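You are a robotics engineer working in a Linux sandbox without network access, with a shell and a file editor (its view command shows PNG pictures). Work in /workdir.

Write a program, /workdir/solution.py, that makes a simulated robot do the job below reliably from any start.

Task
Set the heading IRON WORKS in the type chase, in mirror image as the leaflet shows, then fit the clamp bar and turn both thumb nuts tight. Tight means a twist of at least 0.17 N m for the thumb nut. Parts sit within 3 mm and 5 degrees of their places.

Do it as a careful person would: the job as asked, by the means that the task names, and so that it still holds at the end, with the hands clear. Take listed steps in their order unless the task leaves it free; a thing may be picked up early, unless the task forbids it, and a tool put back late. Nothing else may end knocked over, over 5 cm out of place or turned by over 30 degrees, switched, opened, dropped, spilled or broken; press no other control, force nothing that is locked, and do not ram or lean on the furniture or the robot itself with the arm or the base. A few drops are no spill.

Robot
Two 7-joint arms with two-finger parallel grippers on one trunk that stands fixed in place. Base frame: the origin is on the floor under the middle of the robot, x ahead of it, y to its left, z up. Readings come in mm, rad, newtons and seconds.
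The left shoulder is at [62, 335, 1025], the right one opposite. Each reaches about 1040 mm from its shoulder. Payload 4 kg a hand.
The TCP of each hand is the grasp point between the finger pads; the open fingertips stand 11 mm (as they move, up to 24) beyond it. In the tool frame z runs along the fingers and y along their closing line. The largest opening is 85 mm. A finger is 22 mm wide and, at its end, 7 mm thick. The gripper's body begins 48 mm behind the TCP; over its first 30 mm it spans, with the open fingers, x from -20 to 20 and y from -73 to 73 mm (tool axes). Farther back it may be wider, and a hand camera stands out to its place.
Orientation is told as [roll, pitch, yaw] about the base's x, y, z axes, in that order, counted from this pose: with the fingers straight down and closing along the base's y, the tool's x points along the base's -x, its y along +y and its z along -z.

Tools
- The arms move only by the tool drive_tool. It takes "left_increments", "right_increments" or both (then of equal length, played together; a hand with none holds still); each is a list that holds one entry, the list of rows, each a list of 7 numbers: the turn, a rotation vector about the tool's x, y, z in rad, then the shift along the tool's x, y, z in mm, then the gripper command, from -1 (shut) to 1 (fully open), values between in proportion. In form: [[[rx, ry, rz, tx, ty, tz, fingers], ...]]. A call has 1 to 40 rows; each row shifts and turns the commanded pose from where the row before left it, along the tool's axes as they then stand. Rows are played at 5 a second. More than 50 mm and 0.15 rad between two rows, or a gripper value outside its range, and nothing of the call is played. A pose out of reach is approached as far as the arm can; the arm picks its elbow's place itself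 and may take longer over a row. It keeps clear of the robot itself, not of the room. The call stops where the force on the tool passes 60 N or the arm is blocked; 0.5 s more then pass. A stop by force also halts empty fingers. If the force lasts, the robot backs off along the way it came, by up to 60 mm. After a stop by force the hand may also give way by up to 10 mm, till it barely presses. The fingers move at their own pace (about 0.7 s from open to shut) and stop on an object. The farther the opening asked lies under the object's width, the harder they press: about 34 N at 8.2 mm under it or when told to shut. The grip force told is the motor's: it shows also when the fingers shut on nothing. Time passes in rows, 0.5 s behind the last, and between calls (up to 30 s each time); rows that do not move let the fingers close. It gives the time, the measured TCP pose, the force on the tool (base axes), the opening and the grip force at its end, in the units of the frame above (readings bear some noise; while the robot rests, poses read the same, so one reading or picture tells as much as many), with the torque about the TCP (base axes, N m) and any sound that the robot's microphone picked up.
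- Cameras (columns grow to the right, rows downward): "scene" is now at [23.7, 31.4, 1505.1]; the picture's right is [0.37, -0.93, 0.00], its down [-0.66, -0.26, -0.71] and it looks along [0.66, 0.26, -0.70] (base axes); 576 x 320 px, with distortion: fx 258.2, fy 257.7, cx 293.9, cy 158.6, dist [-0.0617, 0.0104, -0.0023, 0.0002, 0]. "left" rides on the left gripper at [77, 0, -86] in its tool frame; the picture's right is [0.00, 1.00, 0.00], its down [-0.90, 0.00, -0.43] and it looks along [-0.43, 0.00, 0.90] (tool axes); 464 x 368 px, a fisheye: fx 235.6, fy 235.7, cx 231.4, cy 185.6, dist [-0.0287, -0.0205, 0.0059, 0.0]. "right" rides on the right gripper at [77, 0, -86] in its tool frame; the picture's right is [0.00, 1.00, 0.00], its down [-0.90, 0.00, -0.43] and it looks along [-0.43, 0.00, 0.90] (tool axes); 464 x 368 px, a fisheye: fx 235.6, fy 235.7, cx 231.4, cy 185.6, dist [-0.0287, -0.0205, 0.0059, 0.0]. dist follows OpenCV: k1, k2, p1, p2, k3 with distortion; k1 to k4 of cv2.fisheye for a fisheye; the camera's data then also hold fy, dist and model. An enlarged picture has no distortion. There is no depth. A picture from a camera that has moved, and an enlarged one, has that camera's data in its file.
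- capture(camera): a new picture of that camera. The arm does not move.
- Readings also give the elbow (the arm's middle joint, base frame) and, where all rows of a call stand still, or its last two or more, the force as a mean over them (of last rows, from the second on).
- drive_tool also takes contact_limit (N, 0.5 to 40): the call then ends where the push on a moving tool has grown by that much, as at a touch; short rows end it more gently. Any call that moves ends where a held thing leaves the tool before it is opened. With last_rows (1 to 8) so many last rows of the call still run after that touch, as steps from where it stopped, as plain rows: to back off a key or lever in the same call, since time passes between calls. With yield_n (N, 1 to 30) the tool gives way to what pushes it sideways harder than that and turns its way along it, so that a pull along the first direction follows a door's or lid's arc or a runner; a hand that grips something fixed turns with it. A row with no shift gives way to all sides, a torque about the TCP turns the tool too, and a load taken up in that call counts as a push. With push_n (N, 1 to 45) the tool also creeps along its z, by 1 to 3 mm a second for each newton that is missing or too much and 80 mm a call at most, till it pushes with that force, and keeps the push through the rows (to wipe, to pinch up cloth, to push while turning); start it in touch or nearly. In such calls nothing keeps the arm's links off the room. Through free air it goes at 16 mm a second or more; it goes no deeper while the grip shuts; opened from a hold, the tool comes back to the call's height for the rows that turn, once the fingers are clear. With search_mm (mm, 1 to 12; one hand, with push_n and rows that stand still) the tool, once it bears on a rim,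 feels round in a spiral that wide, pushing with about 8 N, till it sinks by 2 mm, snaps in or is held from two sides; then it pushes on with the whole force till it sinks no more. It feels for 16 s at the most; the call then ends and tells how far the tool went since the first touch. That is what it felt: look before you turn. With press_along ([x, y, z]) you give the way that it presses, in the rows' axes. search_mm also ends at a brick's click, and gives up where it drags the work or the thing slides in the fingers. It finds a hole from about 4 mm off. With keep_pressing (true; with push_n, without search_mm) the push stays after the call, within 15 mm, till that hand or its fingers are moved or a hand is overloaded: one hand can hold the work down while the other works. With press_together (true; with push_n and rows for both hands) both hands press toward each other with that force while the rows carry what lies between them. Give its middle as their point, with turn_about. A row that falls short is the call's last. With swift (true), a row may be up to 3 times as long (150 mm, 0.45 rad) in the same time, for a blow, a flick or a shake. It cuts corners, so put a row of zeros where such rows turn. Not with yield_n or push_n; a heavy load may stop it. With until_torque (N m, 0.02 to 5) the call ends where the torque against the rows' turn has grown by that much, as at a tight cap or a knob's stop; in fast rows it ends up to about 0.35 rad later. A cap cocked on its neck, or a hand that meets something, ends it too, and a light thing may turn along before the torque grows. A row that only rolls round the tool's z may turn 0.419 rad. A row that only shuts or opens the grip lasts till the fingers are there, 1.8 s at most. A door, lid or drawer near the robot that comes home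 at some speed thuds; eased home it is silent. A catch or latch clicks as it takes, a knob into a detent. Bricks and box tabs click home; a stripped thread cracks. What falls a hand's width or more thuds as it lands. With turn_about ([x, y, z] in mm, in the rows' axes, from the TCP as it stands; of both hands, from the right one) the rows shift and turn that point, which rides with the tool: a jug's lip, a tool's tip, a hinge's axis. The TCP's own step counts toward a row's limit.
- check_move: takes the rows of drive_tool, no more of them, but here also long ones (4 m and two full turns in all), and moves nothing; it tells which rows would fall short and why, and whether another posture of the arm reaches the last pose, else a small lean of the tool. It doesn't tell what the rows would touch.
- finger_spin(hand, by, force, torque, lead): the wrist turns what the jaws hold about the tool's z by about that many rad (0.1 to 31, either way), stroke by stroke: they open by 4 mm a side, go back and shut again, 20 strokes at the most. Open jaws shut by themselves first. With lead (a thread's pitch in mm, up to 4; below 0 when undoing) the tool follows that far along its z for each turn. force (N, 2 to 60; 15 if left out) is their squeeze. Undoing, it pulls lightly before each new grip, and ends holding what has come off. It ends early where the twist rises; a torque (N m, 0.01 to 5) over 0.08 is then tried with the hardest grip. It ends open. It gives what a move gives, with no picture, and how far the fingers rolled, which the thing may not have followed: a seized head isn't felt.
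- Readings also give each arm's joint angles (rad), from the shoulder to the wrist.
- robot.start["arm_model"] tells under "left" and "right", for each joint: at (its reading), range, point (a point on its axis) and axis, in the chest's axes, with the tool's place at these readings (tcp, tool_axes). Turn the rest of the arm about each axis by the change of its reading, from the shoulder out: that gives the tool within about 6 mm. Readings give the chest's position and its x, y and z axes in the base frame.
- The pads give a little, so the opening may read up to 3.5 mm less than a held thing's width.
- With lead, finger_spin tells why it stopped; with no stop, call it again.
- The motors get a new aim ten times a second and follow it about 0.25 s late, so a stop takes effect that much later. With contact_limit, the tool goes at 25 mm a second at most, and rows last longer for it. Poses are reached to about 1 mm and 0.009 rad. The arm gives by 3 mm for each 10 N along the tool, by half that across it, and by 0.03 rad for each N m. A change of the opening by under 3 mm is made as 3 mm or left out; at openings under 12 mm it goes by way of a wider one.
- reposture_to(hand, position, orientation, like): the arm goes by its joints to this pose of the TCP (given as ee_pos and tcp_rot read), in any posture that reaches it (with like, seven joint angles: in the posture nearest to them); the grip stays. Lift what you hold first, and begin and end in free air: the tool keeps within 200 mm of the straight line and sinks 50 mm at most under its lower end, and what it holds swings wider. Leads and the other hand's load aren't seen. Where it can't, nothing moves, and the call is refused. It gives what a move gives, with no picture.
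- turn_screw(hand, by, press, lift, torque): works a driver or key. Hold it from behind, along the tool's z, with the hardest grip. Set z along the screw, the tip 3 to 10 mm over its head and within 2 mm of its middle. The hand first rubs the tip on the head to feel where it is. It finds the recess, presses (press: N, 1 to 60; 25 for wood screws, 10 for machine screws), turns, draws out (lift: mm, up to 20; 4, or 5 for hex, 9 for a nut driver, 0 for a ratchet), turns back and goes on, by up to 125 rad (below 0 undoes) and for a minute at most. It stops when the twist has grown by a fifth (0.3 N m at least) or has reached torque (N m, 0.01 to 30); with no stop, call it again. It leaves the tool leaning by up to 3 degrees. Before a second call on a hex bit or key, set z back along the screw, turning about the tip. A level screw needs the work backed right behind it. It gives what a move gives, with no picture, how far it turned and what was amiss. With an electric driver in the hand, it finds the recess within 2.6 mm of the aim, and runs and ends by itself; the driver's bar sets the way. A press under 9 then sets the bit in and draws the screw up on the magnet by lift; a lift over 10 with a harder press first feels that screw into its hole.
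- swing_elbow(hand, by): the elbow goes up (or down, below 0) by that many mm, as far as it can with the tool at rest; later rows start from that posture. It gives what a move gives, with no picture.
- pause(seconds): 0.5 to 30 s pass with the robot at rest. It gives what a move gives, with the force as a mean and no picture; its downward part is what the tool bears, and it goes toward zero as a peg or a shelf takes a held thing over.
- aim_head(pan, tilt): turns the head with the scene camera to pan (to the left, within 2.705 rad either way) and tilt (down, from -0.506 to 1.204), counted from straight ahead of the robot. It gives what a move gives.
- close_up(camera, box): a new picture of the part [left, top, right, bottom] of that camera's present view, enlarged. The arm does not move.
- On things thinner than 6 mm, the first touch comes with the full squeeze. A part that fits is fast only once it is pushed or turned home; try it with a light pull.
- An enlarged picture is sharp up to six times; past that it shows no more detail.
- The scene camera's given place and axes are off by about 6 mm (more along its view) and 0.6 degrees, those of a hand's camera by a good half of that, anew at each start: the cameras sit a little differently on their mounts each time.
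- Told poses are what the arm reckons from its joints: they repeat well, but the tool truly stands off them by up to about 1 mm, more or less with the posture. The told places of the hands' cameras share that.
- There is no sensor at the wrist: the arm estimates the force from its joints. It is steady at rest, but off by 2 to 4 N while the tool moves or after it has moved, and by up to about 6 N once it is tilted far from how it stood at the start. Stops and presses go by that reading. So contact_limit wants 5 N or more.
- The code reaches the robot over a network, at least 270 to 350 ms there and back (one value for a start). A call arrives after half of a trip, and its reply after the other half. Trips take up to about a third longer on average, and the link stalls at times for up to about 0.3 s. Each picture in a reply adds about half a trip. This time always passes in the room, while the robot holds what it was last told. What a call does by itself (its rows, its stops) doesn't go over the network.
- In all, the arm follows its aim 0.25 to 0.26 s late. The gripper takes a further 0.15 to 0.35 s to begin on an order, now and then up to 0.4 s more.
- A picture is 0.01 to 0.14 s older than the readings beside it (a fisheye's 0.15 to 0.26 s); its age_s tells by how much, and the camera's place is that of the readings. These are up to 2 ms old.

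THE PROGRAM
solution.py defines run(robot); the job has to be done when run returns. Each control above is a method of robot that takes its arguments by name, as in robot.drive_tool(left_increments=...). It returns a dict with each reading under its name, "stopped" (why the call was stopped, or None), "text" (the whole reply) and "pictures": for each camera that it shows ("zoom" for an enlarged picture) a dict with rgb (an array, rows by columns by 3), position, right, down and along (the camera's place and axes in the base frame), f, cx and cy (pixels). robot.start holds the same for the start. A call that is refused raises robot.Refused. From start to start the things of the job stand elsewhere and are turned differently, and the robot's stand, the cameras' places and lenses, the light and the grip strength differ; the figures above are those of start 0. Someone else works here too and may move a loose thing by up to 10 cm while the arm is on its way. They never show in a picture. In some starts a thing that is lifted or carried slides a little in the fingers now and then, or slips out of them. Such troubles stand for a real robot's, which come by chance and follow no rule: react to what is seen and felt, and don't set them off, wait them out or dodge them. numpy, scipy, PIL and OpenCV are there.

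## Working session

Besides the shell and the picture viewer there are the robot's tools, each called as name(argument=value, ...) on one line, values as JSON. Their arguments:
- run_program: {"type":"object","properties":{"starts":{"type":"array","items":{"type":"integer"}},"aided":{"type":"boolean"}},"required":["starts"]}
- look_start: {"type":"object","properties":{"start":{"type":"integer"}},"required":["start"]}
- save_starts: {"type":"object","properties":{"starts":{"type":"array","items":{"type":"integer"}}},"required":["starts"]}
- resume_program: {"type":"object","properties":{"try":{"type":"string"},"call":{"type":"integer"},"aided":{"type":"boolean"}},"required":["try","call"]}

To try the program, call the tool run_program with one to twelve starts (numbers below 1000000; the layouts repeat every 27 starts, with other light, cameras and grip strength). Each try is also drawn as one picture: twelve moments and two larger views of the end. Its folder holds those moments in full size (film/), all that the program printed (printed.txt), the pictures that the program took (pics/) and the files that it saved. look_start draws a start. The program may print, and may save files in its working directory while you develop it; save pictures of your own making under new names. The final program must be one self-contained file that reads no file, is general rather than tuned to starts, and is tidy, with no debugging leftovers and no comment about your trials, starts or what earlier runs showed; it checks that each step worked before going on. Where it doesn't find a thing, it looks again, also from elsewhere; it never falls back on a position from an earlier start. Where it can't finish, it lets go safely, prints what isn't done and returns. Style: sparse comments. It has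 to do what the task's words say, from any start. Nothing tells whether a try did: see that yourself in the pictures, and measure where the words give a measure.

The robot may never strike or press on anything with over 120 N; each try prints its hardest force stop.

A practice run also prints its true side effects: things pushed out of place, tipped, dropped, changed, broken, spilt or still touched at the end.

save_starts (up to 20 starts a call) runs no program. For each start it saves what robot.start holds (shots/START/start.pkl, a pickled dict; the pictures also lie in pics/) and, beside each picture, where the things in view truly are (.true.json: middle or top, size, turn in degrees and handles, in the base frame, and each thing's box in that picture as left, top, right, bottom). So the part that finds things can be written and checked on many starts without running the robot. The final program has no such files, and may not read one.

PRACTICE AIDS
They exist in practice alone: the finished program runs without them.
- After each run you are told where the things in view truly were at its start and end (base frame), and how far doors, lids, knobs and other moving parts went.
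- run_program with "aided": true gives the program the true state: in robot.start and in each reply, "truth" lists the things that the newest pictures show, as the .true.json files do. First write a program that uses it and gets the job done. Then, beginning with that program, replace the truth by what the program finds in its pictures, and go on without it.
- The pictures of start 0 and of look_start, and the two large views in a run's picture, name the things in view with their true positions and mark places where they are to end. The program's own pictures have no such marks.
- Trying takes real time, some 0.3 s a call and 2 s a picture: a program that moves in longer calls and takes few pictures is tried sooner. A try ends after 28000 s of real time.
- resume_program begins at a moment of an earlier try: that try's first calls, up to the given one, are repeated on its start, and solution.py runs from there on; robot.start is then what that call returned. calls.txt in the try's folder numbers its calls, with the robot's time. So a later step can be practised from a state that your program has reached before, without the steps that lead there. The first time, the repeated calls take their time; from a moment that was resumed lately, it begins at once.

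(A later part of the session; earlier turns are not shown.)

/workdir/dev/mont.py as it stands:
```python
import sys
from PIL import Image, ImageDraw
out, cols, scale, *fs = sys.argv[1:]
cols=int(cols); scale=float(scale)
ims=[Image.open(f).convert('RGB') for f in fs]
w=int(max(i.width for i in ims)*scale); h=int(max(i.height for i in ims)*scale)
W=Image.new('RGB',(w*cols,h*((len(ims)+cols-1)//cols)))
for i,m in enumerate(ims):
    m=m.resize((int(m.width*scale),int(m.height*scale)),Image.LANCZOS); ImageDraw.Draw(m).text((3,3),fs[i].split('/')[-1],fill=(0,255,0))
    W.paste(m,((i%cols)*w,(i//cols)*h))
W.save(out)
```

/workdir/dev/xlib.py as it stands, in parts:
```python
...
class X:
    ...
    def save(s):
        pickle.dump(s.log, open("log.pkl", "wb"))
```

run_program(starts=[3])

```text
start 3: the program ran to its end; ended at 126 s after 91 calls; force stops 0; side effects: none; picture: runs/006_start3/film.png
truly, at the start (base frame, mm): type chase middle [720.0, 246.0, 755.0], turned -90.0 degrees; spacing block middle [625.0, 349.0, 749.0], turned 125.0 degrees; letter i block middle [715.0, 402.0, 752.0], turned 106.0 degrees; letter r block middle [679.0, 447.0, 752.0], turned 83.0 degrees; letter o block middle [556.0, -5.0, 752.0], turned 124.0 degrees; letter n block middle [677.0, 611.0, 752.0], turned -66.0 degrees; spacing block middle [818.0, 415.0, 749.0], turned -98.0 degrees; letter w block middle [821.0, 231.0, 752.0], turned 66.0 degrees; letter o block middle [552.0, 317.0, 752.0], turned 20.0 degrees; letter r block middle [564.0, 375.0, 752.0], turned 111.0 degrees; letter k block middle [746.0, 101.0, 752.0], turned 61.0 degrees; letter s block middle [754.0, 455.0, 752.0], turned -6.0 degrees; clamp bar middle [662.0, -6.0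, 745.0], turned 152.0 degrees; thumb nut middle [637.0, 100.0, 746.0], turned 39.0 degrees; thumb nut middle [671.0, -183.0, 746.0], turned -166.0 degrees; letter e block middle [690.0, 560.0, 752.0], turned -90.0 degrees
truly, at the end (base frame, mm): type chase middle [720.0, 246.0, 755.0], turned -90.0 degrees; spacing block middle [625.0, 349.0, 749.0], turned 125.0 degrees; letter i block middle [715.0, 402.0, 752.0], turned 106.0 degrees; letter r block middle [679.0, 447.0, 752.0], turned 83.0 degrees; letter o block middle [556.0, -5.0, 752.0], turned 124.0 degrees; letter n block middle [677.0, 611.0, 752.0], turned -66.0 degrees; spacing block middle [818.0, 415.0, 749.0], turned -98.0 degrees; letter w block middle [821.0, 231.0, 752.0], turned 66.0 degrees; letter o block middle [552.0, 317.0, 752.0], turned 20.0 degrees; letter r block middle [564.0, 375.0, 752.0], turned 111.0 degrees; letter k block middle [746.0, 101.0, 752.0], turned 61.0 degrees; letter s block middle [754.0, 455.0, 752.0], turned -6.0 degrees; clamp bar middle [662.0, -6.0, 745.0], turned 152.0 degrees; thumb nut middle [637.0, 100.0, 746.0], turned 39.0 degrees; thumb nut middle [671.0, -183.0, 746.0], turned -166.0 degrees; letter e block middle [690.0, 560.0, 752.0], turned -90.0 degrees
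.0014  0.0043  0.001 ] 69.6 [3.1, -1.2, -0.4]
down20 [ -0.3   0.3 -20. ] [-0.0014  0.0043  0.001 ] 72.5 [1.1, -0.2, 1.1]
up20 [-1.   0.4  0.4] [-0.0028  0.0029  0.001 ] 73.6 [2.5, -0.8, -1.7]
down20 [ -0.2   0.  -20.7] [-0.0014  0.0043  0.001 ] 76.5 [1.7, -0.3, 1.6]
up20 [-1.   0.1 -0.4] [-0.0014  0.0043  0.001 ] 77.6 [2.5, -1.2, -2.8]
down20z [ -0.1  -0.1 -19.9] [-0.0014  0.0043  0.001 ] 79.7 [3.9, 0.0, 0.1]
up20z [-0.6  0.2 -0.1] [-0.0014  0.0043  0.001 ] 81.8 [1.9, -1.8, -1.5]
down20z [ -0.4   0.1 -19.7] [-0.0028  0.0029  0.001 ] 83.9 [1.0, -0.8, -0.9]
up20z [-0.6  0.5  0.1] [-0.0014  0.0043  0.001 ] 86.0 [2.5, 0.9, -1.5]
down20z [ -0.6   0.1 -19.8] [-0.0014  0.0043  0.001 ] 88.1 [2.4, 0.7, -0.2]
up20z [-0.6  0.  -0.1] [-0.0014  0.0043  0.001 ] 90.2 [2.4, -0.1, -1.4]
down20z [  0.    0.3 -20. ] [-0.0014  0.0043  0.001 ] 92.3 [2.4, -1.0, 0.0]
up20z [-0.5  0.1  0. ] [-0.0014  0.0043  0.001 ] 94.4 [2.2, -0.7, -2.4]
every row is in reach
go left [720 335 800] err [ 1.  -0.4  0.3] [0.003 0.004 0.002] None F [1.8, -1.4, -1.0] q [0.162, 1.096, 0.473, 0.888, -0.44, 1.243, -2.925] t 97.0 pics []
every row is in reach
go left [750 335 800] err [-0.9  0.6  0.1] [-0.002 -0.007 -0.   ] None F [0.2, -1.3, 1.1] q [0.127, 1.169, 0.471, 0.707, -0.447, 1.326, -2.958] t 98.5 pics []
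every row is in reach
go left [770 335 800] err [0.5 0.5 0.1] [0.005 0.    0.   ] None F [1.1, -0.1, -0.6] q [0.089, 1.26, 0.476, 0.482, -0.45, 1.449, -3.014] t 100.0 pics []
every row is in reach
go left [780 335 800] err [-0.5 -0.7 -0.1] [-0.005 -0.002 -0.002] None F [1.2, -1.1, 0.3] q [0.063, 1.306, 0.471, 0.368, -0.459, 1.504, -3.039] t 101.5 pics []
every row is in reach
go left [790 335 800] err [-0.8  0.2  0.4] [-0.002 -0.005 -0.   ] None F [2.6, 0.2, -0.8] q [0.093, 1.428, 1.459, 0.202, -1.435, 1.684, -3.032] t 105.5 pics []
left hand would fall short: row 1 (row 1: joint 7 at its end (1 is at the shoulder); short by 12.0 mm and 0.0 rad; no clear posture reaches the last pose from here; it does with the tool turned by [0.0, -0.262, 0.0] rad about the base axes)
go left [800 335 800] err [-10.8   0.1   0.3] [-0.002 -0.005 -0.   ] None F [2.6, 0.1, -0.9] q [0.093, 1.428, 1.457, 0.202, -1.433, 1.684, -3.032] t 107.0 pics []
go left [600 400 860] err [ 0.  -0.7  0.7] [-0.001  0.002 -0.002] None F [3.4, -1.1, 0.1] q [0.508, 1.246, 1.604, 1.44, -1.251, 1.648, -2.19] t 109.7 pics []
1 85.2 0.1 110.8
0.4 59.2 0.1 113.5
0 42.4 0.0 116.1
-0.3 30.4 0.1 118.8
-0.7 12.4 0.1 121.4
-1 0.0 16.3 124.3
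```

```bash
cd /workdir; cat runs/006_start3/printed.txt; python3 - <<'E'
import pickle,numpy as np
from scipy.spatial.transform import Rotation as Rot
np.set_printoptions(precision=3,suppress=True,linewidth=200)
for s in range(8):
    d=pickle.load(open(f'shots/{s}/start.pkl','rb'))
    for h in ('left',):
        p=d['pictures'][h]; R=Rot.from_euler('xyz',d[h+'_tcp_rot']).as_matrix()@np.diag([-1,1,-1])
        print(s,R.T@(p['position']-d[h+'_ee_pos']),R.T@p['right'],R.T@p['along'],p['f'],p['cx'],p['cy'],p['dist'])
E
```

```text
go right [ 400 -400 1060] err [ 0.  -1.  -0.6] [0.002 0.    0.002] None F [2.0, 0.5, -0.6] q [-1.169, 0.272, -1.206, 1.684, 0.257, 1.363, 3.065] t 4.1 pics []
go left [650. 300. 850.] err [-0.2  0.7  0.5] [-0.0036 -0.0035  0.001 ] None F [2.8, -0.7, 0.5] q [0.197, 0.843, 0.302, 1.234, -0.255, 1.1, -2.218] t 7.8 pics []
zeros [ 0.1 -0.3  0.2] [-0.0036 -0.0035  0.001 ] 10.0 [2.1, 0.6, -1.0]
zeros [ 0.1 -0.2  0.2] [-0.0036 -0.0035  0.001 ] 11.6 [2.1, 0.5, -1.0]
zeros [ 0.1 -0.2  0.1] [-0.0036 -0.0035  0.001 ] 13.1 [2.1, 0.6, -0.9]
zeros [ 0.1 -0.2  0.1] [-0.0036 -0.0035  0.001 ] 14.5 [2.1, 0.6, -1.0]
pause [ 0.1 -0.2  0.1] [-0.0036 -0.0035  0.001 ] 16.4 [2.1, 0.6, -1.0]
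pause [ 0.1 -0.2  0.1] [-0.0036 -0.0035  0.001 ] 18.3 [2.1, 0.6, -0.9]
x+.5 [ 0.1 -0.2  0.1] [-0.0036 -0.0035  0.001 ] 19.4 [2.1, 0.6, -1.0]
x+.5 [-0.1  1.   0.2] [-0.0036 -0.0035  0.001 ] 20.5 [1.8, -0.9, 0.3]
x+.5 [-0.1  0.8  0.3] [-0.0036 -0.0035  0.001 ] 21.6 [1.9, -1.0, 0.2]
x+.5 [-1.8  1.6  0.5] [-0.0036 -0.0035  0.001 ] 22.7 [2.1, -0.7, -1.2]
x+.5 [-1.8  1.5  0.4] [-0.0029 -0.0028  0.001 ] 23.8 [2.1, -0.7, -1.2]
x+.5 [-1.9  2.6  0.3] [-0.0029 -0.0028  0.001 ] 24.9 [3.4, -0.8, 1.5]
x+.5 [-1.8  2.5  0.5] [-0.0036 -0.0035  0.001 ] 25.9 [3.3, -0.9, 1.5]
x+.5 [-2.8  2.1  0.2] [-0.0036 -0.0035  0.001 ] 27.0 [3.0, -1.1, 0.2]
x-.2 [-2.7  2.2  0.2] [-0.0036 -0.0035  0.001 ] 28.1 [3.0, -1.1, 0.2]
x-.2 [-2.7  2.2  0.2] [-0.0029 -0.0028  0.001 ] 29.2 [3.0, -1.0, 0.2]
x-.2 [-2.7  2.2  0.2] [-0.0036 -0.0035  0.001 ] 30.4 [3.1, -1.1, 0.2]
x-.2 [-1.7  2.6  0.3] [-0.0036 -0.0035  0.001 ] 31.5 [2.2, -0.6, -1.3]
x-.2 [-1.8  2.5  0.4] [-0.0036 -0.0035  0.001 ] 32.6 [2.3, -0.6, -1.3]
x-.2 [-1.8  2.5  0.3] [-0.0036 -0.0035  0.001 ] 33.8 [2.2, -0.6, -1.2]
x-.2 [-1.4  1.4  0.4] [-0.0036 -0.0035  0.001 ] 34.9 [2.3, -1.2, -1.6]
x-.2 [-1.4  1.6  0.3] [-0.0036 -0.0035  0.001 ] 36.0 [2.3, -1.2, -1.6]
z+3 [-1.8  1.6 -3.2] [-0.0029 -0.0028  0.001 ] 37.1 [2.1, -1.6, 1.2]
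z+3 [-1.6  1.5 -6. ] [-0.0029 -0.0028  0.001 ] 38.2 [2.1, -0.9, 0.7]
z+3 [-1.5  1.5 -9.2] [-0.0029 -0.0028  0.001 ] 39.3 [1.6, -1.5, 1.5]
z+3 [ -1.1   1.5 -12. ] [-0.0029 -0.0028  0.001 ] 40.4 [0.9, -0.8, 0.4]
z+3 [ -1.6   1.5 -14.9] [-0.0029 -0.0028  0.001 ] 41.4 [2.5, 0.5, 1.5]
z+3 [ -1.1   1.4 -17.8] [-0.0029 -0.0028  0.001 ] 42.5 [2.8, -0.6, 1.0]
z+3 [ -1.8   1.2 -21. ] [-0.0029 -0.0028  0.001 ] 43.6 [2.4, -0.8, 0.9]
z+3 [ -1.6   1.1 -23.8] [-0.0029 -0.0028  0.001 ] 44.7 [2.9, -0.2, 1.2]
corr [0.3 0.5 0.1] [ 0.0056 -0.0015  0.001 ] 45.7 [1.9, -0.1, -1.3]
corr [-0.1 -0.1  0.3] [-0.0007  0.0035  0.001 ] 47.0 [2.5, 0.4, -0.1]
corr [-0.1 -0.1 -0.5] [-0.0021  0.0022  0.001 ] 48.1 [2.2, -0.3, 0.5]
corr [ 0.  -0.2  0.6] [ 0.0006 -0.0064  0.001 ] 49.1 [2.1, 1.4, -1.4]
corr [-0.5 -0.2 -0.1] [-0.0006  0.0035 -0.008 ] 50.2 [2.7, 0.0, -0.7]
corr [ 0.7  0.2 -0.9] [-0.0007  0.0035  0.001 ] 51.4 [2.8, -0.2, -0.2]
corr [ 0.1 -0.1  0.7] [ 0.0006 -0.0064  0.001 ] 52.5 [2.5, -0.3, -1.0]
corr [-0.3  0.1 -0.8] [-0.0014  0.0043  0.001 ] 53.7 [3.1, -0.5, -1.1]
down20 [ -0.1   0.1 -20.7] [-0.0014  0.0043  0.001 ] 56.6 [3.5, 0.8, 0.9]
up20 [-0.5 -0.1  0. ] [-0.0028  0.0029  0.001 ] 57.6 [2.4, -0.9, -2.4]
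down20 [ -0.1   0.5 -20.3] [-0.0014  0.0043  0.001 ] 60.5 [3.0, 0.2, 1.1]
up20 [-0.8 -0.1  0.2] [-0.0028  0.0029  0.001 ] 61.6 [2.7, 0.8, -0.3]
down20 [ -0.3   0.4 -20.5] [-0.0014  0.0043  0.001 ] 64.5 [2.4, 0.0, 0.7]
up20 [-1.   0.   0.6] [-0.0028  0.0029  0.001 ] 65.6 [2.6, -0.8, -2.2]
down20 [ -0.7   0.5 -20.4] [-0.0014  0.0043  0.001 ] 68.5 [2.3, 0.5, 0.1]
up20 [-0.5  0.6 -0.3] [-0.0014  0.0043  0.001 ] 69.6 [3.1, -1.2, -0.4]
down20 [ -0.3   0.3 -20. ] [-0.0014  0.0043  0.001 ] 72.5 [1.1, -0.2, 1.1]
up20 [-1.   0.4  0.4] [-0.0028  0.0029  0.001 ] 73.6 [2.5, -0.8, -1.7]
down20 [ -0.2   0.  -20.7] [-0.0014  0.0043  0.001 ] 76.5 [1.7, -0.3, 1.6]
up20 [-1.   0.1 -0.4] [-0.0014  0.0043  0.001 ] 77.6 [2.5, -1.2, -2.8]
down20z [ -0.1  -0.1 -19.9] [-0.0014  0.0043  0.001 ] 79.7 [3.9, 0.0, 0.1]
up20z [-0.6  0.2 -0.1] [-0.0014  0.0043  0.001 ] 81.8 [1.9, -1.8, -1.5]
down20z [ -0.4   0.1 -19.7] [-0.0028  0.0029  0.001 ] 83.9 [1.0, -0.8, -0.9]
up20z [-0.6  0.5  0.1] [-0.0014  0.0043  0.001 ] 86.0 [2.5, 0.9, -1.5]
down20z [ -0.6   0.1 -19.8] [-0.0014  0.0043  0.001 ] 88.1 [2.4, 0.7, -0.2]
up20z [-0.6  0.  -0.1] [-0.0014  0.0043  0.001 ] 90.2 [2.4, -0.1, -1.4]
down20z [  0.    0.3 -20. ] [-0.0014  0.0043  0.001 ] 92.3 [2.4, -1.0, 0.0]
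up20z [-0.5  0.1  0. ] [-0.0014  0.0043  0.001 ] 94.4 [2.2, -0.7, -2.4]
every row is in reach
go left [720 335 800] err [ 1.  -0.4  0.3] [0.003 0.004 0.002] None F [1.8, -1.4, -1.0] q [0.162, 1.096, 0.473, 0.888, -0.44, 1.243, -2.925] t 97.0 pics []
every row is in reach
go left [750 335 800] err [-0.9  0.6  0.1] [-0.002 -0.007 -0.   ] None F [0.2, -1.3, 1.1] q [0.127, 1.169, 0.471, 0.707, -0.447, 1.326, -2.958] t 98.5 pics []
every row is in reach
go left [770 335 800] err [0.5 0.5 0.1] [0.005 0.    0.   ] None F [1.1, -0.1, -0.6] q [0.089, 1.26, 0.476, 0.482, -0.45, 1.449, -3.014] t 100.0 pics []
every row is in reach
go left [780 335 800] err [-0.5 -0.7 -0.1] [-0.005 -0.002 -0.002] None F [1.2, -1.1, 0.3] q [0.063, 1.306, 0.471, 0.368, -0.459, 1.504, -3.039] t 101.5 pics []
every row is in reach
go left [790 335 800] err [-0.8  0.2  0.4] [-0.002 -0.005 -0.   ] None F [2.6, 0.2, -0.8] q [0.093, 1.428, 1.459, 0.202, -1.435, 1.684, -3.032] t 105.5 pics []
left hand would fall short: row 1 (row 1: joint 7 at its end (1 is at the shoulder); short by 12.0 mm and 0.0 rad; no clear posture reaches the last pose from here; it does with the tool turned by [0.0, -0.262, 0.0] rad about the base axes)
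go left [800 335 800] err [-10.8   0.1   0.3] [-0.002 -0.005 -0.   ] None F [2.6, 0.1, -0.9] q [0.093, 1.428, 1.457, 0.202, -1.433, 1.684, -3.032] t 107.0 pics []
go left [600 400 860] err [ 0.  -0.7  0.7] [-0.001  0.002 -0.002] None F [3.4, -1.1, 0.1] q [0.508, 1.246, 1.604, 1.44, -1.251, 1.648, -2.19] t 109.7 pics []
1 85.2 0.1 110.8
0.4 59.2 0.1 113.5
0 42.4 0.0 116.1
-0.3 30.4 0.1 118.8
-0.7 12.4 0.1 121.4
-1 0.0 16.3 124.3
0 [ 76.3  -1.2 -86.3] [0.001 1.    0.001] [-0.433 -0.     0.902] 235.6 231.4 185.6 [-0.029 -0.021  0.006  0.   ]
1 [ 75.427   0.025 -86.851] [-0.003  1.     0.002] [-0.43  -0.003  0.903] 235.6 231.4 185.6 [-0.029 -0.021  0.006  0.   ]
2 [ 78.024  -0.713 -86.856] [ 0.001  1.    -0.   ] [-0.429  0.001  0.903] 235.6 231.4 185.6 [-0.029 -0.021  0.006  0.   ]
3 [ 77.871  -0.551 -86.546] [-0.001  1.     0.001] [-0.429 -0.001  0.903] 235.6 231.4 185.6 [-0.029 -0.021  0.006  0.   ]
4 [ 77.7  -0.7 -86.7] [0. 1. 0.] [-0.429  0.     0.903] 235.6 231.4 185.6 [-0.029 -0.021  0.006  0.   ]
5 [ 76.073  -0.373 -86.647] [-0.001  1.    -0.   ] [-0.43  -0.     0.903] 235.6 231.4 185.6 [-0.029 -0.021  0.006  0.   ]
6 [ 76.4   1.1 -86.6] [ 0.001  1.    -0.002] [-0.43   0.002  0.903] 235.6 231.4 185.6 [-0.029 -0.021  0.006  0.   ]
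7 [ 77.5  -0.4 -86.7] [ 0.     1.    -0.001] [-0.43   0.001  0.903] 235.6 231.4 185.6 [-0.029 -0.021  0.006  0.   ]
```

```bash
cd /workdir; python3 - <<'E'
import pickle,numpy as np
from scipy.spatial.transform import Rotation as Rot
np.set_printoptions(precision=4,suppress=True,linewidth=200)
for run in ('005_start3','006_start3'):
  L=pickle.load(open(f'runs/{run}/log.pkl','rb'))
  for e in L[::2]:
    p=e['pic']; t,R=e['pose']
    print(R.T@(p['position']-t),R.T@p['right'],R.T@p['along'],p['f'],p['cx'],p['cy'],p['rgb'].shape,p['age_s'])
E
P=runs/006_start3/pics;  python3 dev/mont.py v.png 4 1 $(ls $P/*.png | tail -n +4)
```

```text
[ 77.7282  -0.6991 -86.5532] [ 0.0002  1.     -0.0001] [-0.4298  0.0002  0.903 ] 235.6 231.4 185.6 (368, 464, 3) 0.232
[ 77.628   -0.6999 -86.653 ] [ 0.0002  1.     -0.    ] [-0.43    0.0001  0.9029] 1006.1 465.6 229.8 (464, 464, 3) 0.228
[ 77.4082  -0.8895 -86.9728] [-0.0011  1.      0.0002] [-0.4287 -0.0006  0.9035] 235.6 231.4 185.6 (368, 464, 3) 0.243
[ 77.4082  -0.8895 -86.9728] [-0.0011  1.      0.0002] [-0.4287 -0.0007  0.9035] 825.5 429.6 240.2 (464, 464, 3) 0.235
[ 76.3264  -0.7471 -86.2565] [-0.0003  1.      0.0021] [-0.4301 -0.002   0.9028] 235.6 231.4 185.6 (368, 464, 3) 0.233
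[ 76.4266  -0.7476 -86.1567] [-0.0002  1.      0.0024] [-0.4301 -0.0023  0.9028] 832.3 233.5 417.5 (464, 464, 3) 0.239
[ 75.7409  -0.4513 -86.2409] [-0.0001  1.      0.0017] [-0.4299 -0.0016  0.9029] 235.6 231.4 185.6 (368, 464, 3) 0.247
[ 75.7846  -0.451  -86.1509] [-0.0001  1.      0.0019] [-0.4299 -0.0017  0.9029] 607.4 233.1 122.4 (464, 464, 3) 0.23
[ 76.8807  -1.1268 -86.8112] [-0.0001  1.      0.0001] [-0.4292 -0.0002  0.9032] 634.3 233.1 233.8 (464, 464, 3) 0.237
[ 76.836   -1.0658 -86.6906] [-0.0013  1.     -0.0001] [-0.4302 -0.0005  0.9027] 1378.2 234.2 235.8 (464, 464, 3) 0.239
[ 77.5322  -0.7542 -86.5134] [-0.0009  1.     -0.0001] [-0.4292 -0.0004  0.9032] 235.6 231.4 185.6 (368, 464, 3) 0.242
[ 77.5322  -0.7542 -86.5134] [-0.0009  1.     -0.    ] [-0.4293 -0.0004  0.9032] 235.6 231.4 185.6 (368, 464, 3) 0.237
[ 77.5322  -0.7542 -86.5134] [-0.0009  1.     -0.    ] [-0.4293 -0.0004  0.9032] 235.6 231.4 185.6 (368, 464, 3) 0.236
[ 77.6322  -0.7544 -86.5129] [-0.0009  1.     -0.    ] [-0.4293 -0.0004  0.9032] 235.6 231.4 185.6 (368, 464, 3) 0.241
[ 77.6322  -0.7544 -86.5129] [-0.0009  1.     -0.    ] [-0.4293 -0.0004  0.9032] 235.6 231.4 185.6 (368, 464, 3) 0.24
[ 77.6322  -0.7544 -86.5129] [-0.0009  1.     -0.0001] [-0.4293 -0.0004  0.9032] 235.6 231.4 185.6 (368, 464, 3) 0.216
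```

View /workdir/v.png

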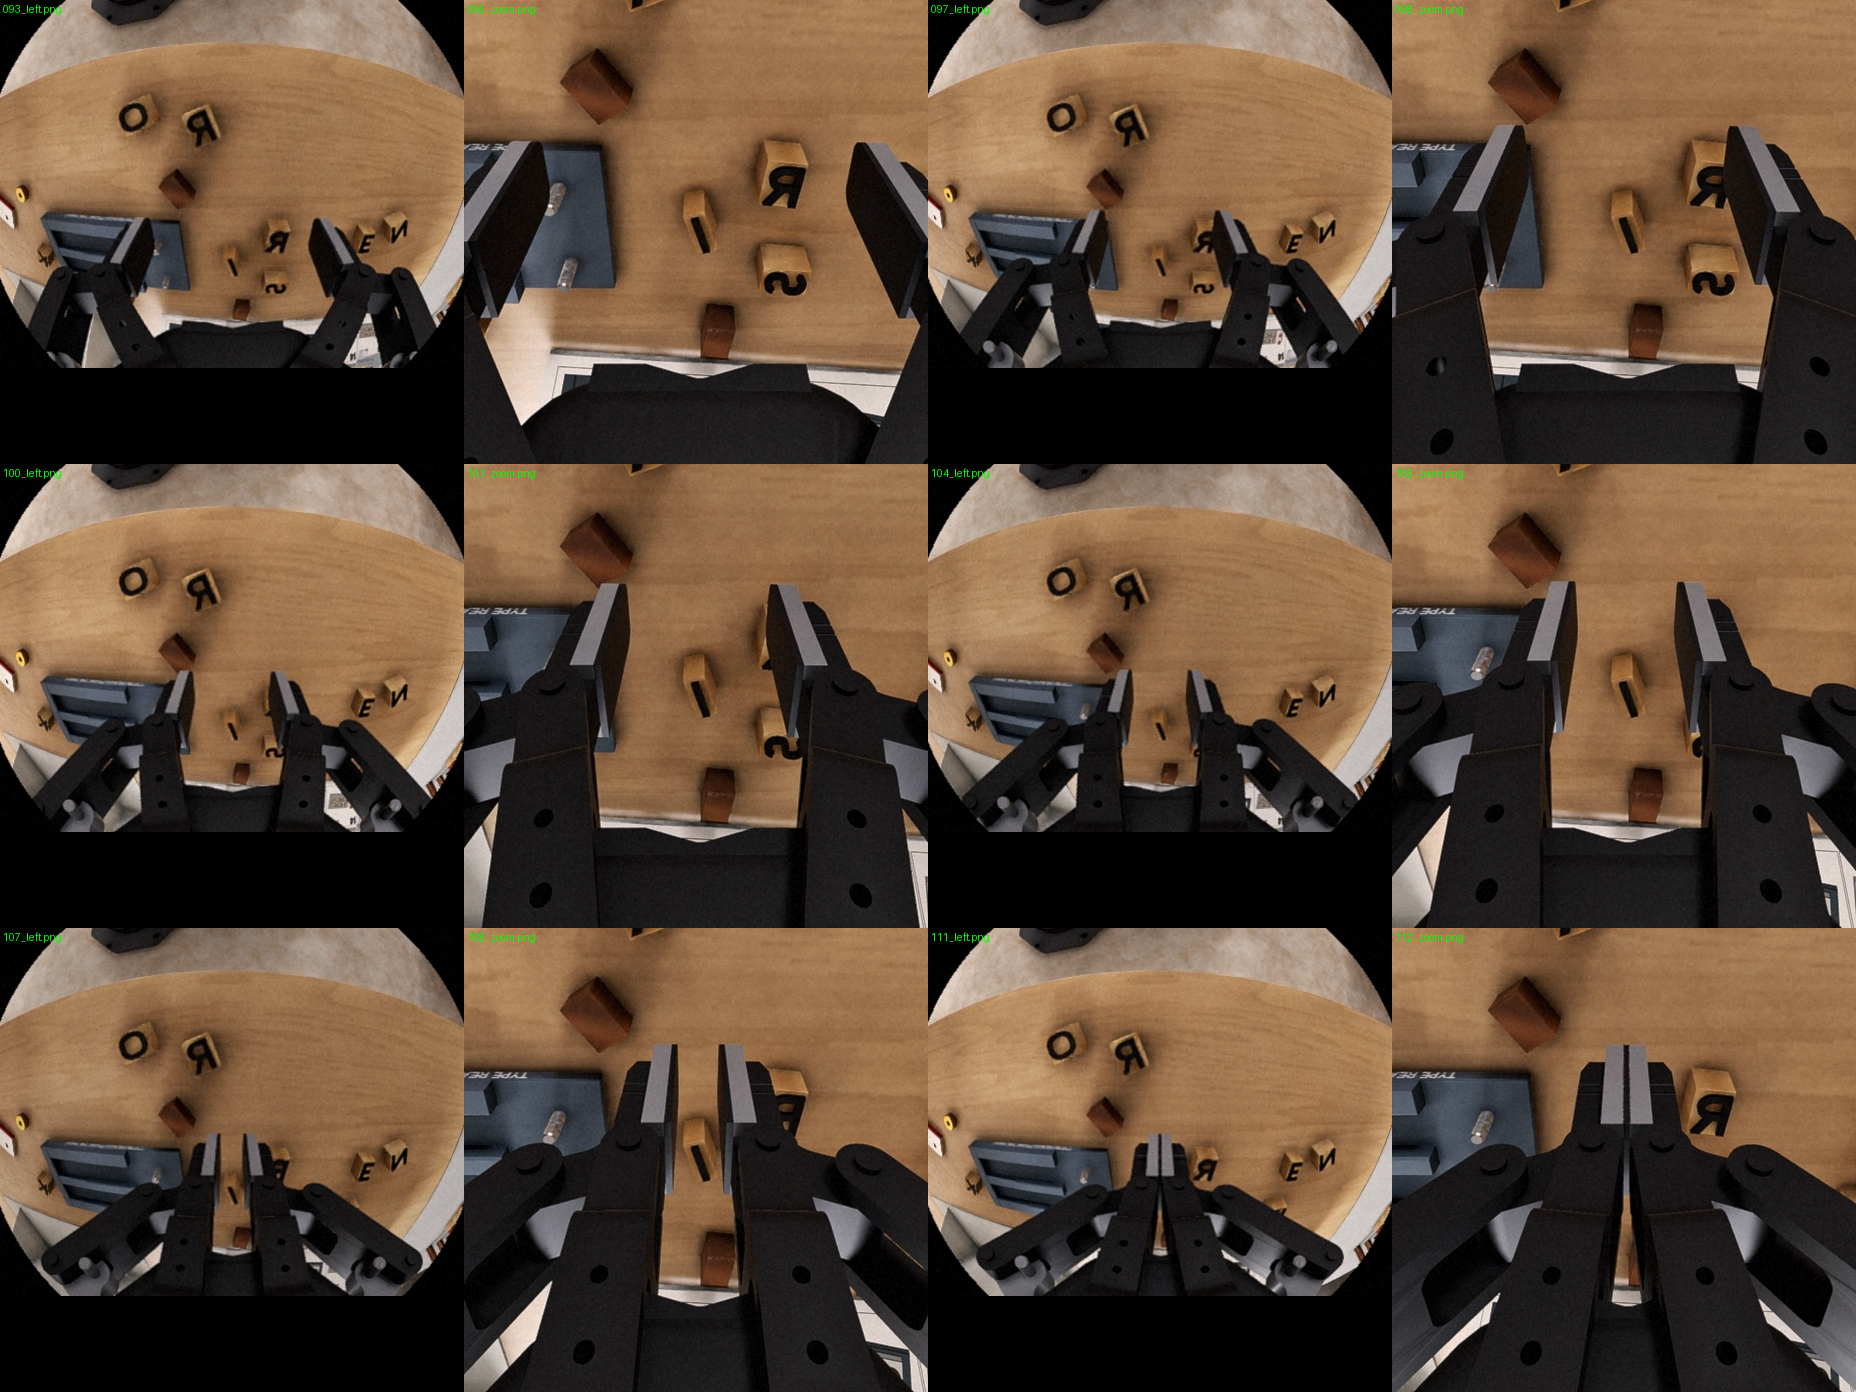

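```bash
cd /workdir; cat > dev/geo.py <<'E'
import numpy as np, cv2, pickle
from scipy.spatial.transform import Rotation as Rot
np.set_printoptions(precision=2,suppress=True,linewidth=200)
def axes(p): return np.stack([p['right'],p['down'],p['along']],1)
def ray(p,uv):
    d=np.array([(uv[0]-p['cx'])/p['f'],(uv[1]-p['cy'])/p['f'],1]); return axes(p)@d
def onplane(p,uv,z):
    d=ray(p,uv); return p['position']+d*(z-p['position'][2])/d[2]
def tri(obs):
    A=np.zeros((3,3));b=np.zeros(3)
    for p,uv in obs:
        d=ray(p,uv);d/=np.linalg.norm(d);M=np.eye(3)-np.outer(d,d);A+=M;b+=M@p['position']
    return np.linalg.solve(A,b)
E
python3 - <<'E'
import sys; sys.path.insert(0,'dev')
from geo import *
L=pickle.load(open('runs/005_start3/log.pkl','rb'))
P={k:L[i]['pic'] for k,i in dict(p6=1,p7=2,p8=3,p13=5,p14=6,p15=7,p20=9,p21=10,p22=11,p27=13,p28=14,p33=16,p38=18).items()}
def t(name,*o): print(name,tri([(P[k],uv) for k,uv in o]))
t('stud near top',('p8',(1720-1392,273)),('p21',(1041-928,1102-928)),('p27',(613-464,135)),('p15',(1749-1392,694-464)))
t('stud far top',('p21',(1283-928,1103-928)),('p27',(785-464,137)),('p15',(1683-1392,826-464)))
t('base corner near',('p8',(1816-1392,146)),('p21',(948-928,985-928)),('p27',(535-464,40)))
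t('rail near end outer top',('p8',(1578-1392,156)),('p21',(961-928,1222-928)),('p28',(994-928,76)))
t('rail near end inner top',('p8',(1574-1392,219)),('p21',(1023-928,1224-928)),('p28',(1045-928,77)))
t('wall corner near',('p7',(976-928,148)),('p22',(1461-1392,1266-928)),('p28',(1050-928,264)))
for uv in [(89-0,643-464),(381,645-464),(363,738-464),(104,736-464),(152,707-464),(315,707-464),(140,707-464),(165,707-464)]: print(onplane(P['p33'],uv,750))
for uv in [(1080-928,688-464),(1243-928,688-464),(1130-928,690-464),(1191-928,690-464)]: print(onplane(P['p38'],uv,752))
E
python3 -c "
from PIL import Image
P='/workdir/runs/005_start3/pics/'
W=Image.new('RGB',(1800,900))
W.paste(Image.open(P+'028_zoom.png').crop((50,20,290,140)).resize((900,450),Image.BICUBIC),(0,0))
W.paste(Image.open(P+'022_zoom.png').crop((50,240,290,360)).resize((900,450),Image.BICUBIC),(900,0))
W.paste(Image.open(P+'014_zoom.png').crop((0,50,300,200)).resize((900,450),Image.BICUBIC),(0,450))
W.paste(Image.open(P+'015_zoom.png').crop((150,100,450,250)).resize((900,450),Image.BICUBIC),(900,450))
W=W.point(lambda v:int(255*(v/255)**0.65))
W.save('/workdir/v.png')"
```

```text
stud near top [689.28 321.07 766.08]
stud far top [750.21 320.4  766.14]
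base corner near [664.18 346.9  747.07]
rail near end outer top [663.14 286.86 756.83]
rail near end inner top [680.05 286.74 756.92]
wall corner near [661.67 144.43 756.74]
[615.92 -38.35 750.  ]
[664.15  48.16 750.  ]
[702.18  27.01 750.  ]
[653.6 -59.5 750. ]
[650.14 -35.37 750.  ]
[678.91  17.2  750.  ]
[648.02 -39.24 750.  ]
[652.43 -31.18 750.  ]
[626.87  90.93 752.  ]
[637.97 111.26 752.  ]
[630.59  96.98 752.  ]
[634.75 104.6  752.  ]
```

View /workdir/v.png

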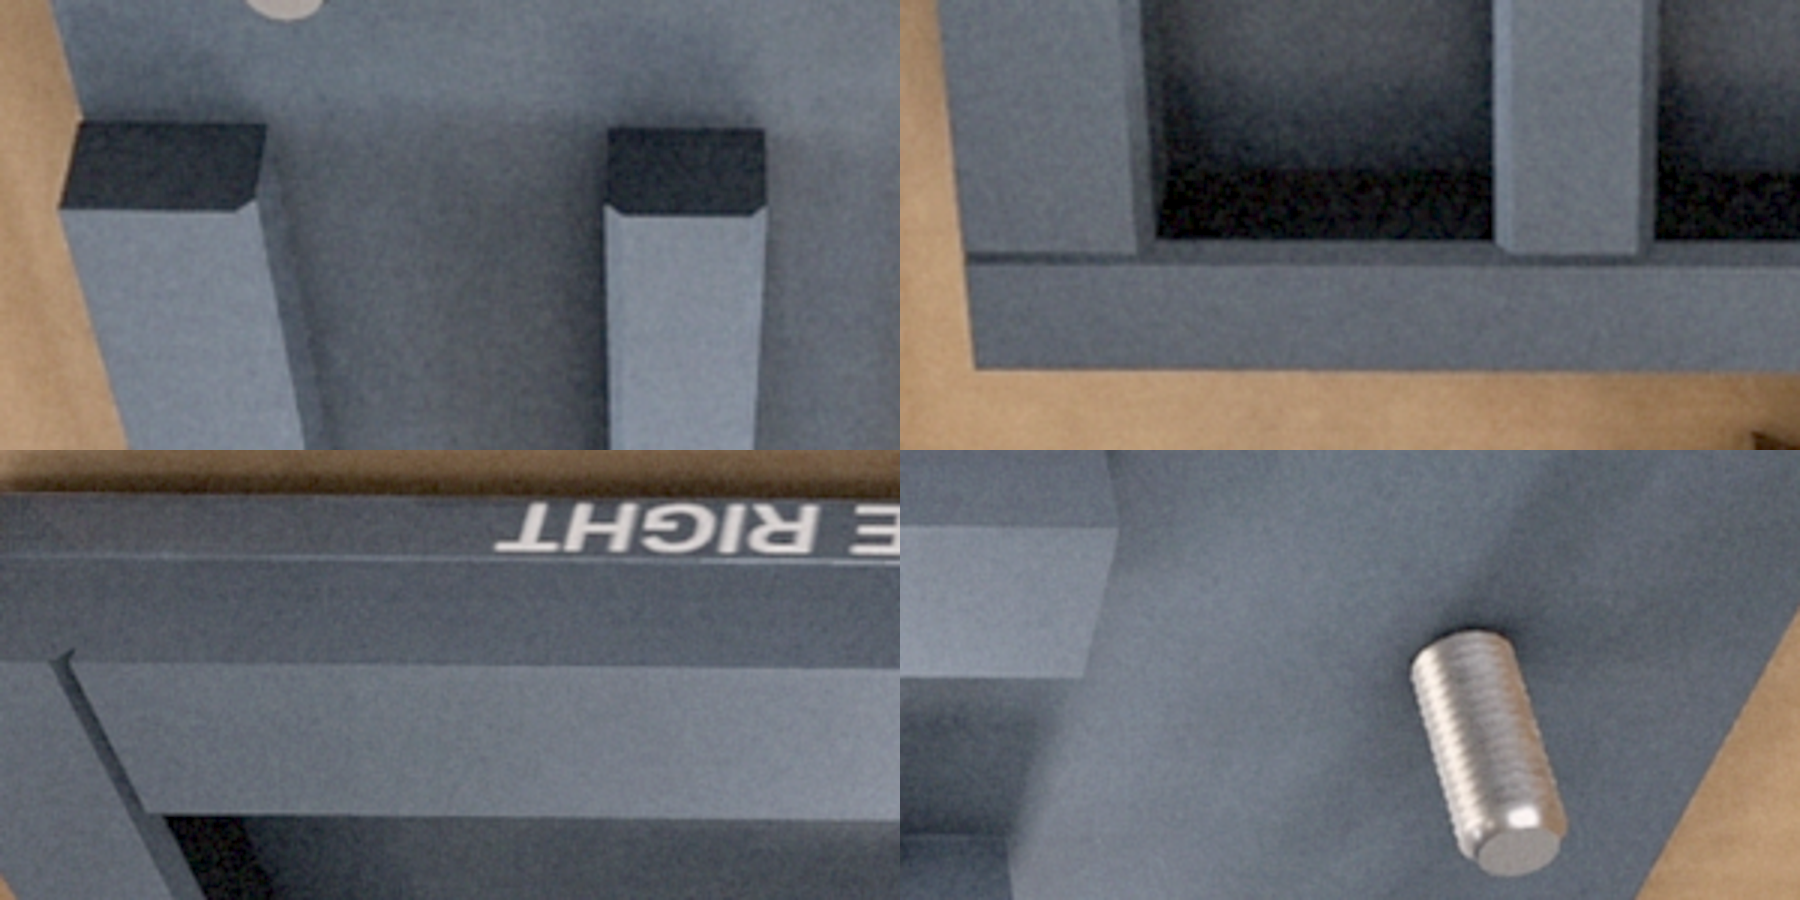

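```bash
cd /workdir; cat > dev/xlib.py <<'E'
import numpy as np, pickle
from scipy.spatial.transform import Rotation as Rot
np.set_printoptions(precision=2, suppress=True, linewidth=200)
R0 = np.diag([-1., 1, -1])
SH = {"left": np.array([62., 335, 1025]), "right": np.array([62., -335, 1025])}
def rz(a): return Rot.from_rotvec([0,0,a]).as_matrix()
def ry(a): return Rot.from_rotvec([0,a,0]).as_matrix()
def rx(a): return Rot.from_rotvec([a,0,0]).as_matrix()
class X:
    def __init__(s, robot):
        s.robot = robot; s.r = dict(robot.start); s.log = []
        s.g = {h: s.r[h + "_opening"] / 42.5 - 1 if s.r[h + "_finger_force"] < 3 else -1. for h in SH}
        s.g = {h: float(np.clip(v, -1, 1)) for h, v in s.g.items()}
        s.cmd = {h: s.pose(h) for h in SH}
        s.yaw = {h: s.r[h + "_tcp_rot"][2] for h in SH}
        if s.yaw["left"] > 0.7: s.yaw["left"] -= 2 * np.pi
    def upd(s, r):
        for k, v in r.items():
            if k != "pictures": s.r[k] = v
        return r
    def pose(s, h):
        return np.array(s.r[h + "_ee_pos"], float), Rot.from_euler("xyz", s.r[h + "_tcp_rot"]).as_matrix() @ R0
    def go(s, h, p1, yaw=None, lean=(0, 0), step=40., turn=0.13, g=None, settle=2, quiet=False, **kw):
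        p, R = s.cmd[h]; p1 = np.array(p1, float)
        if g is not None: s.g[h] = g
        y0 = s.yaw[h]; yaw = y0 if yaw is None else yaw
        w0 = Rot.from_matrix(R @ (rz(y0) @ R0).T).as_rotvec(); w1 = np.array([lean[0], lean[1], 0.])
        n = int(max(1, np.ceil(np.linalg.norm(p1 - p) / step), np.ceil((abs(yaw - y0) + np.linalg.norm(w1 - w0)) / turn)))
        rows = []; pp, RR = p, R
        for i in range(1, n + 1):
            t = i / n
            Ri = Rot.from_rotvec(w0 + t * (w1 - w0)).as_matrix() @ rz(y0 + t * (yaw - y0)) @ R0; pi = p + t * (p1 - p)
            rows.append([*map(float, Rot.from_matrix(RR.T @ Ri).as_rotvec()), *map(float, RR.T @ (pi - pp)), float(s.g[h])]); pp, RR = pi, Ri
        rows += [[0, 0, 0, 0, 0, 0, float(s.g[h])]] * settle
        for i in range(0, len(rows), 40):
            r = s.upd(s.robot.drive_tool(**{h + "_increments": [rows[i:i + 40]]}, **kw))
            if r["stopped"]: break
        p, R = s.pose(h); s.yaw[h] = yaw
        s.cmd[h] = (p, R) if r["stopped"] or np.linalg.norm(p - pp) > 2 else (pp, RR)
        if not quiet: print("go", h, p1, round(yaw, 2), "err", p - p1, Rot.from_matrix(R @ RR.T).as_rotvec() * 1000, r["stopped"], "F", s.r[h + "_ft_force"], "T", s.r[h + "_ft_torque"], "op", s.r[h + "_opening"], s.r[h + "_finger_force"], "q", s.r[h + "_joint angles"], "t", s.r["clock"])
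        return r
    def grip(s, h, width):
        s.g[h] = float(np.clip(width / 42.5 - 1, -1, 1))
        r = s.upd(s.robot.drive_tool(**{h + "_increments": [[[0, 0, 0, 0, 0, 0, s.g[h]]]]}))
        print("grip", width, s.r[h + "_opening"], s.r[h + "_finger_force"], s.r[h + "_ft_force"], r["stopped"])
        return r
    def snap(s, h, box=None, tag=""):
        r = s.robot.capture(camera=h) if box is None else s.robot.close_up(camera=h, box=[int(b) for b in box])
        pic = r["pictures"][h if box is None else "zoom"]
        s.log.append(dict(pic=pic, tag=tag, h=h, pose=s.pose(h) if h != "scene" else None, truth=r.get("truth"), opening=s.r.get(h + "_opening"), q=s.r.get(h + "_joint angles"), keys=list(r)))
        return pic
    def zoom(s, h, pts, tag="", pad=4):
        p, R = s.pose(h)
        A = np.array([[0, 1, 0], [-0.903, 0, -0.43], [-0.43, 0, 0.903]])
        c = (A @ (R.T @ (np.array(pts, float) - p).T - np.array([77, 0, -86.5])[:, None])).T
        r = np.hypot(c[:, 0], c[:, 1]); th = np.arctan2(r, c[:, 2]); d = th * (1 - .0287 * th**2 - .0205 * th**4 + .0059 * th**6)
        uv = c[:, :2] / r[:, None] * d[:, None] * 235.6 + [231.4, 185.6]
        lo, hi = uv.min(0) - pad, uv.max(0) + pad
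        return s.snap(h, [max(0, lo[0]), max(0, lo[1]), min(463, hi[0]), min(367, hi[1])], tag)
    def view(s, h, target, yaw, height, back, rmax=715):
        # camera stands height above the target and back behind it
        lean = np.zeros(3); target = np.array(target, float)
        cam = target + rz(yaw) @ np.array([-back, 0, height])
        for k in range(60):
            R = Rot.from_rotvec(lean).as_matrix() @ rz(yaw) @ R0
            p = cam - R @ np.array([77, 0, -86.5]); w = p - 309.5 * R[:, 2] - SH[h]
            if np.linalg.norm(w) < rmax: break
            u = np.array([w[1], -w[0], 0]); lean += 0.02 * u / np.linalg.norm(u)
        return s.go(h, p, yaw, lean[:2])
    def save(s):
        pickle.dump(s.log, open("log.pkl", "wb"))
def corners(c, size, yaw=0.):
    return [np.array(c, float) + rz(yaw) @ (np.array(size) * [a, b, d] / 2) for a in (-1, 1) for b in (-1, 1) for d in (-1, 1)]
E
cat dev/xlib.py > solution.py; cat >> solution.py <<'E'

def run(robot):
    x = X(robot)
    T = {}
    for t in robot.start["truth"] if isinstance(robot.start["truth"], list) else robot.start["truth"]["things"]:
        T.setdefault(t["name"], t)
    x.go("right", [400, -400, 1060], 0.5)
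    h = "left"
    c = T["type chase"]; cc = np.array(c["centre"]); cy = np.radians(c["yaw"])
    x.view(h, cc, -0.5, 200, 40)
    for g in (85, 60, 40, 20, 0):
        x.grip(h, g); x.snap(h, [131, 180, 331, 300], "fing")
    x.grip(h, 85)
    for yaw, H, B in ((-0.5, 200, 40), (-1.2, 170, 60), (-1.9, 200, 20), (-2.6, 170, 60), (-3.3, 200, 40), (-4.0, 170, 60), (-4.7, 200, 20), (-5.4, 170, 60)):
        x.view(h, cc, yaw, H, B)
        x.zoom(h, corners(cc, c["size"], cy), "chase")
        for sx in (-60, 60):
            x.zoom(h, corners(cc + rz(cy) @ [sx, 0, 0], [80, 110, 30], cy), "chase")
    T["letter m block"] = dict(centre=[770, 560, 752], yaw=-90, size=[32, 30, 23])
    for name, t in T.items():
        if name == "type chase": continue
        p = np.array(t["centre"], float)
        az = np.arctan2(p[1] - 335, p[0] - 62)
        for yaw, B in ((-0.4, 0), (-0.4, 60), (-1.6, 50)) if p[0] > 700 else ((-0.4, 0), (-0.4, 60), (-2.5, 60)):
            x.view(h, p, az + yaw, 160, B)
            x.zoom(h, corners(p, t["size"], np.radians(t["yaw"])), name, pad=8)
            x.log[-1]["thing"] = t
    x.save()
    print(x.log[-1]["keys"])
    # is the chase loose?
    yaw = cy
    p = cc + rz(cy) @ [10, 0, 0]
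    x.go(h, [p[0], p[1], 860], yaw, g=-0.3)
    x.go(h, [p[0], p[1], 795], yaw)
    x.go(h, [p[0], p[1], 770], yaw, step=2, contact_limit=6)
    z = x.pose(h)[0][2] + 3
    x.go(h, [p[0], p[1], z], yaw)
    x.grip(h, 0)
    for k in range(1, 5):
        x.go(h, [p[0], p[1] + 15 * k, z], yaw, step=3, contact_limit=30)
    x.go(h, [p[0], p[1] + 60, z + 10], yaw, step=3)
    print(robot.pause(seconds=1)["left_ft_force"])
    x.go(h, [p[0], p[1] + 60, z], yaw, step=3)
    x.grip(h, 30)
    x.go(h, [p[0], p[1] + 60, 860], yaw)
    print(robot.pause(seconds=1)["left_ft_force"])
E
grep -A16 -- "--- 9 " summ.txt
```

```text
--- 9 16
   clamp bar [696.0, -46.0, 745.0] [46.0, 100.0, 10.0] -16.0 0 [740.0, 750.0] 
   letter e block [690.0, 560.0, 752.0] [18.0, 30.0, 23.0] -90.0 0 [740.0, 763.0] 
   letter i block [736.0, 438.0, 752.0] [13.0, 30.0, 23.0] -9.0 0 [740.0, 763.0] 
   letter k block [745.0, 170.0, 752.0] [24.0, 30.0, 23.0] -91.0 0 [740.0, 763.0] 
   letter n block [750.0, 634.0, 752.0] [28.0, 30.0, 23.0] 11.0 0 [740.0, 763.0] 
   letter o block [696.0, 671.0, 752.0] [26.0, 30.0, 23.0] -7.0 0 [740.0, 763.0] 
   letter o block [723.0, 87.0, 752.0] [26.0, 30.0, 23.0] 43.0 0 [740.0, 763.0] 
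   letter r block [681.0, 505.0, 752.0] [22.0, 30.0, 23.0] -109.0 0 [740.0, 763.0] 
   letter r block [709.0, 304.0, 752.0] [22.0, 30.0, 23.0] 174.0 0 [740.0, 763.0] 
   letter s block [624.0, 569.0, 752.0] [20.0, 30.0, 23.0] -25.0 0 [740.0, 763.0] 
   letter w block [810.0, 240.0, 752.0] [36.0, 30.0, 23.0] -40.0 0 [740.0, 763.0] 
   spacing block [530.0, 383.0, 749.0] [20.0, 30.0, 19.0] 64.0 0 [740.0, 759.0] 
   spacing block [651.0, 421.0, 749.0] [20.0, 30.0, 19.0] -62.0 0 [740.0, 759.0] 
   thumb nut [551.0, -47.0, 746.0] [24.0, 24.0, 12.0] -77.0 0 [740.0, 752.0] 
   thumb nut [602.0, -94.0, 746.0] [24.0, 24.0, 12.0] 76.0 0 [740.0, 752.0] 
   type chase [591.0, 225.0, 755.0] [200.0, 110.0, 30.0] -96.0 0 [740.0, 770.0] 
```

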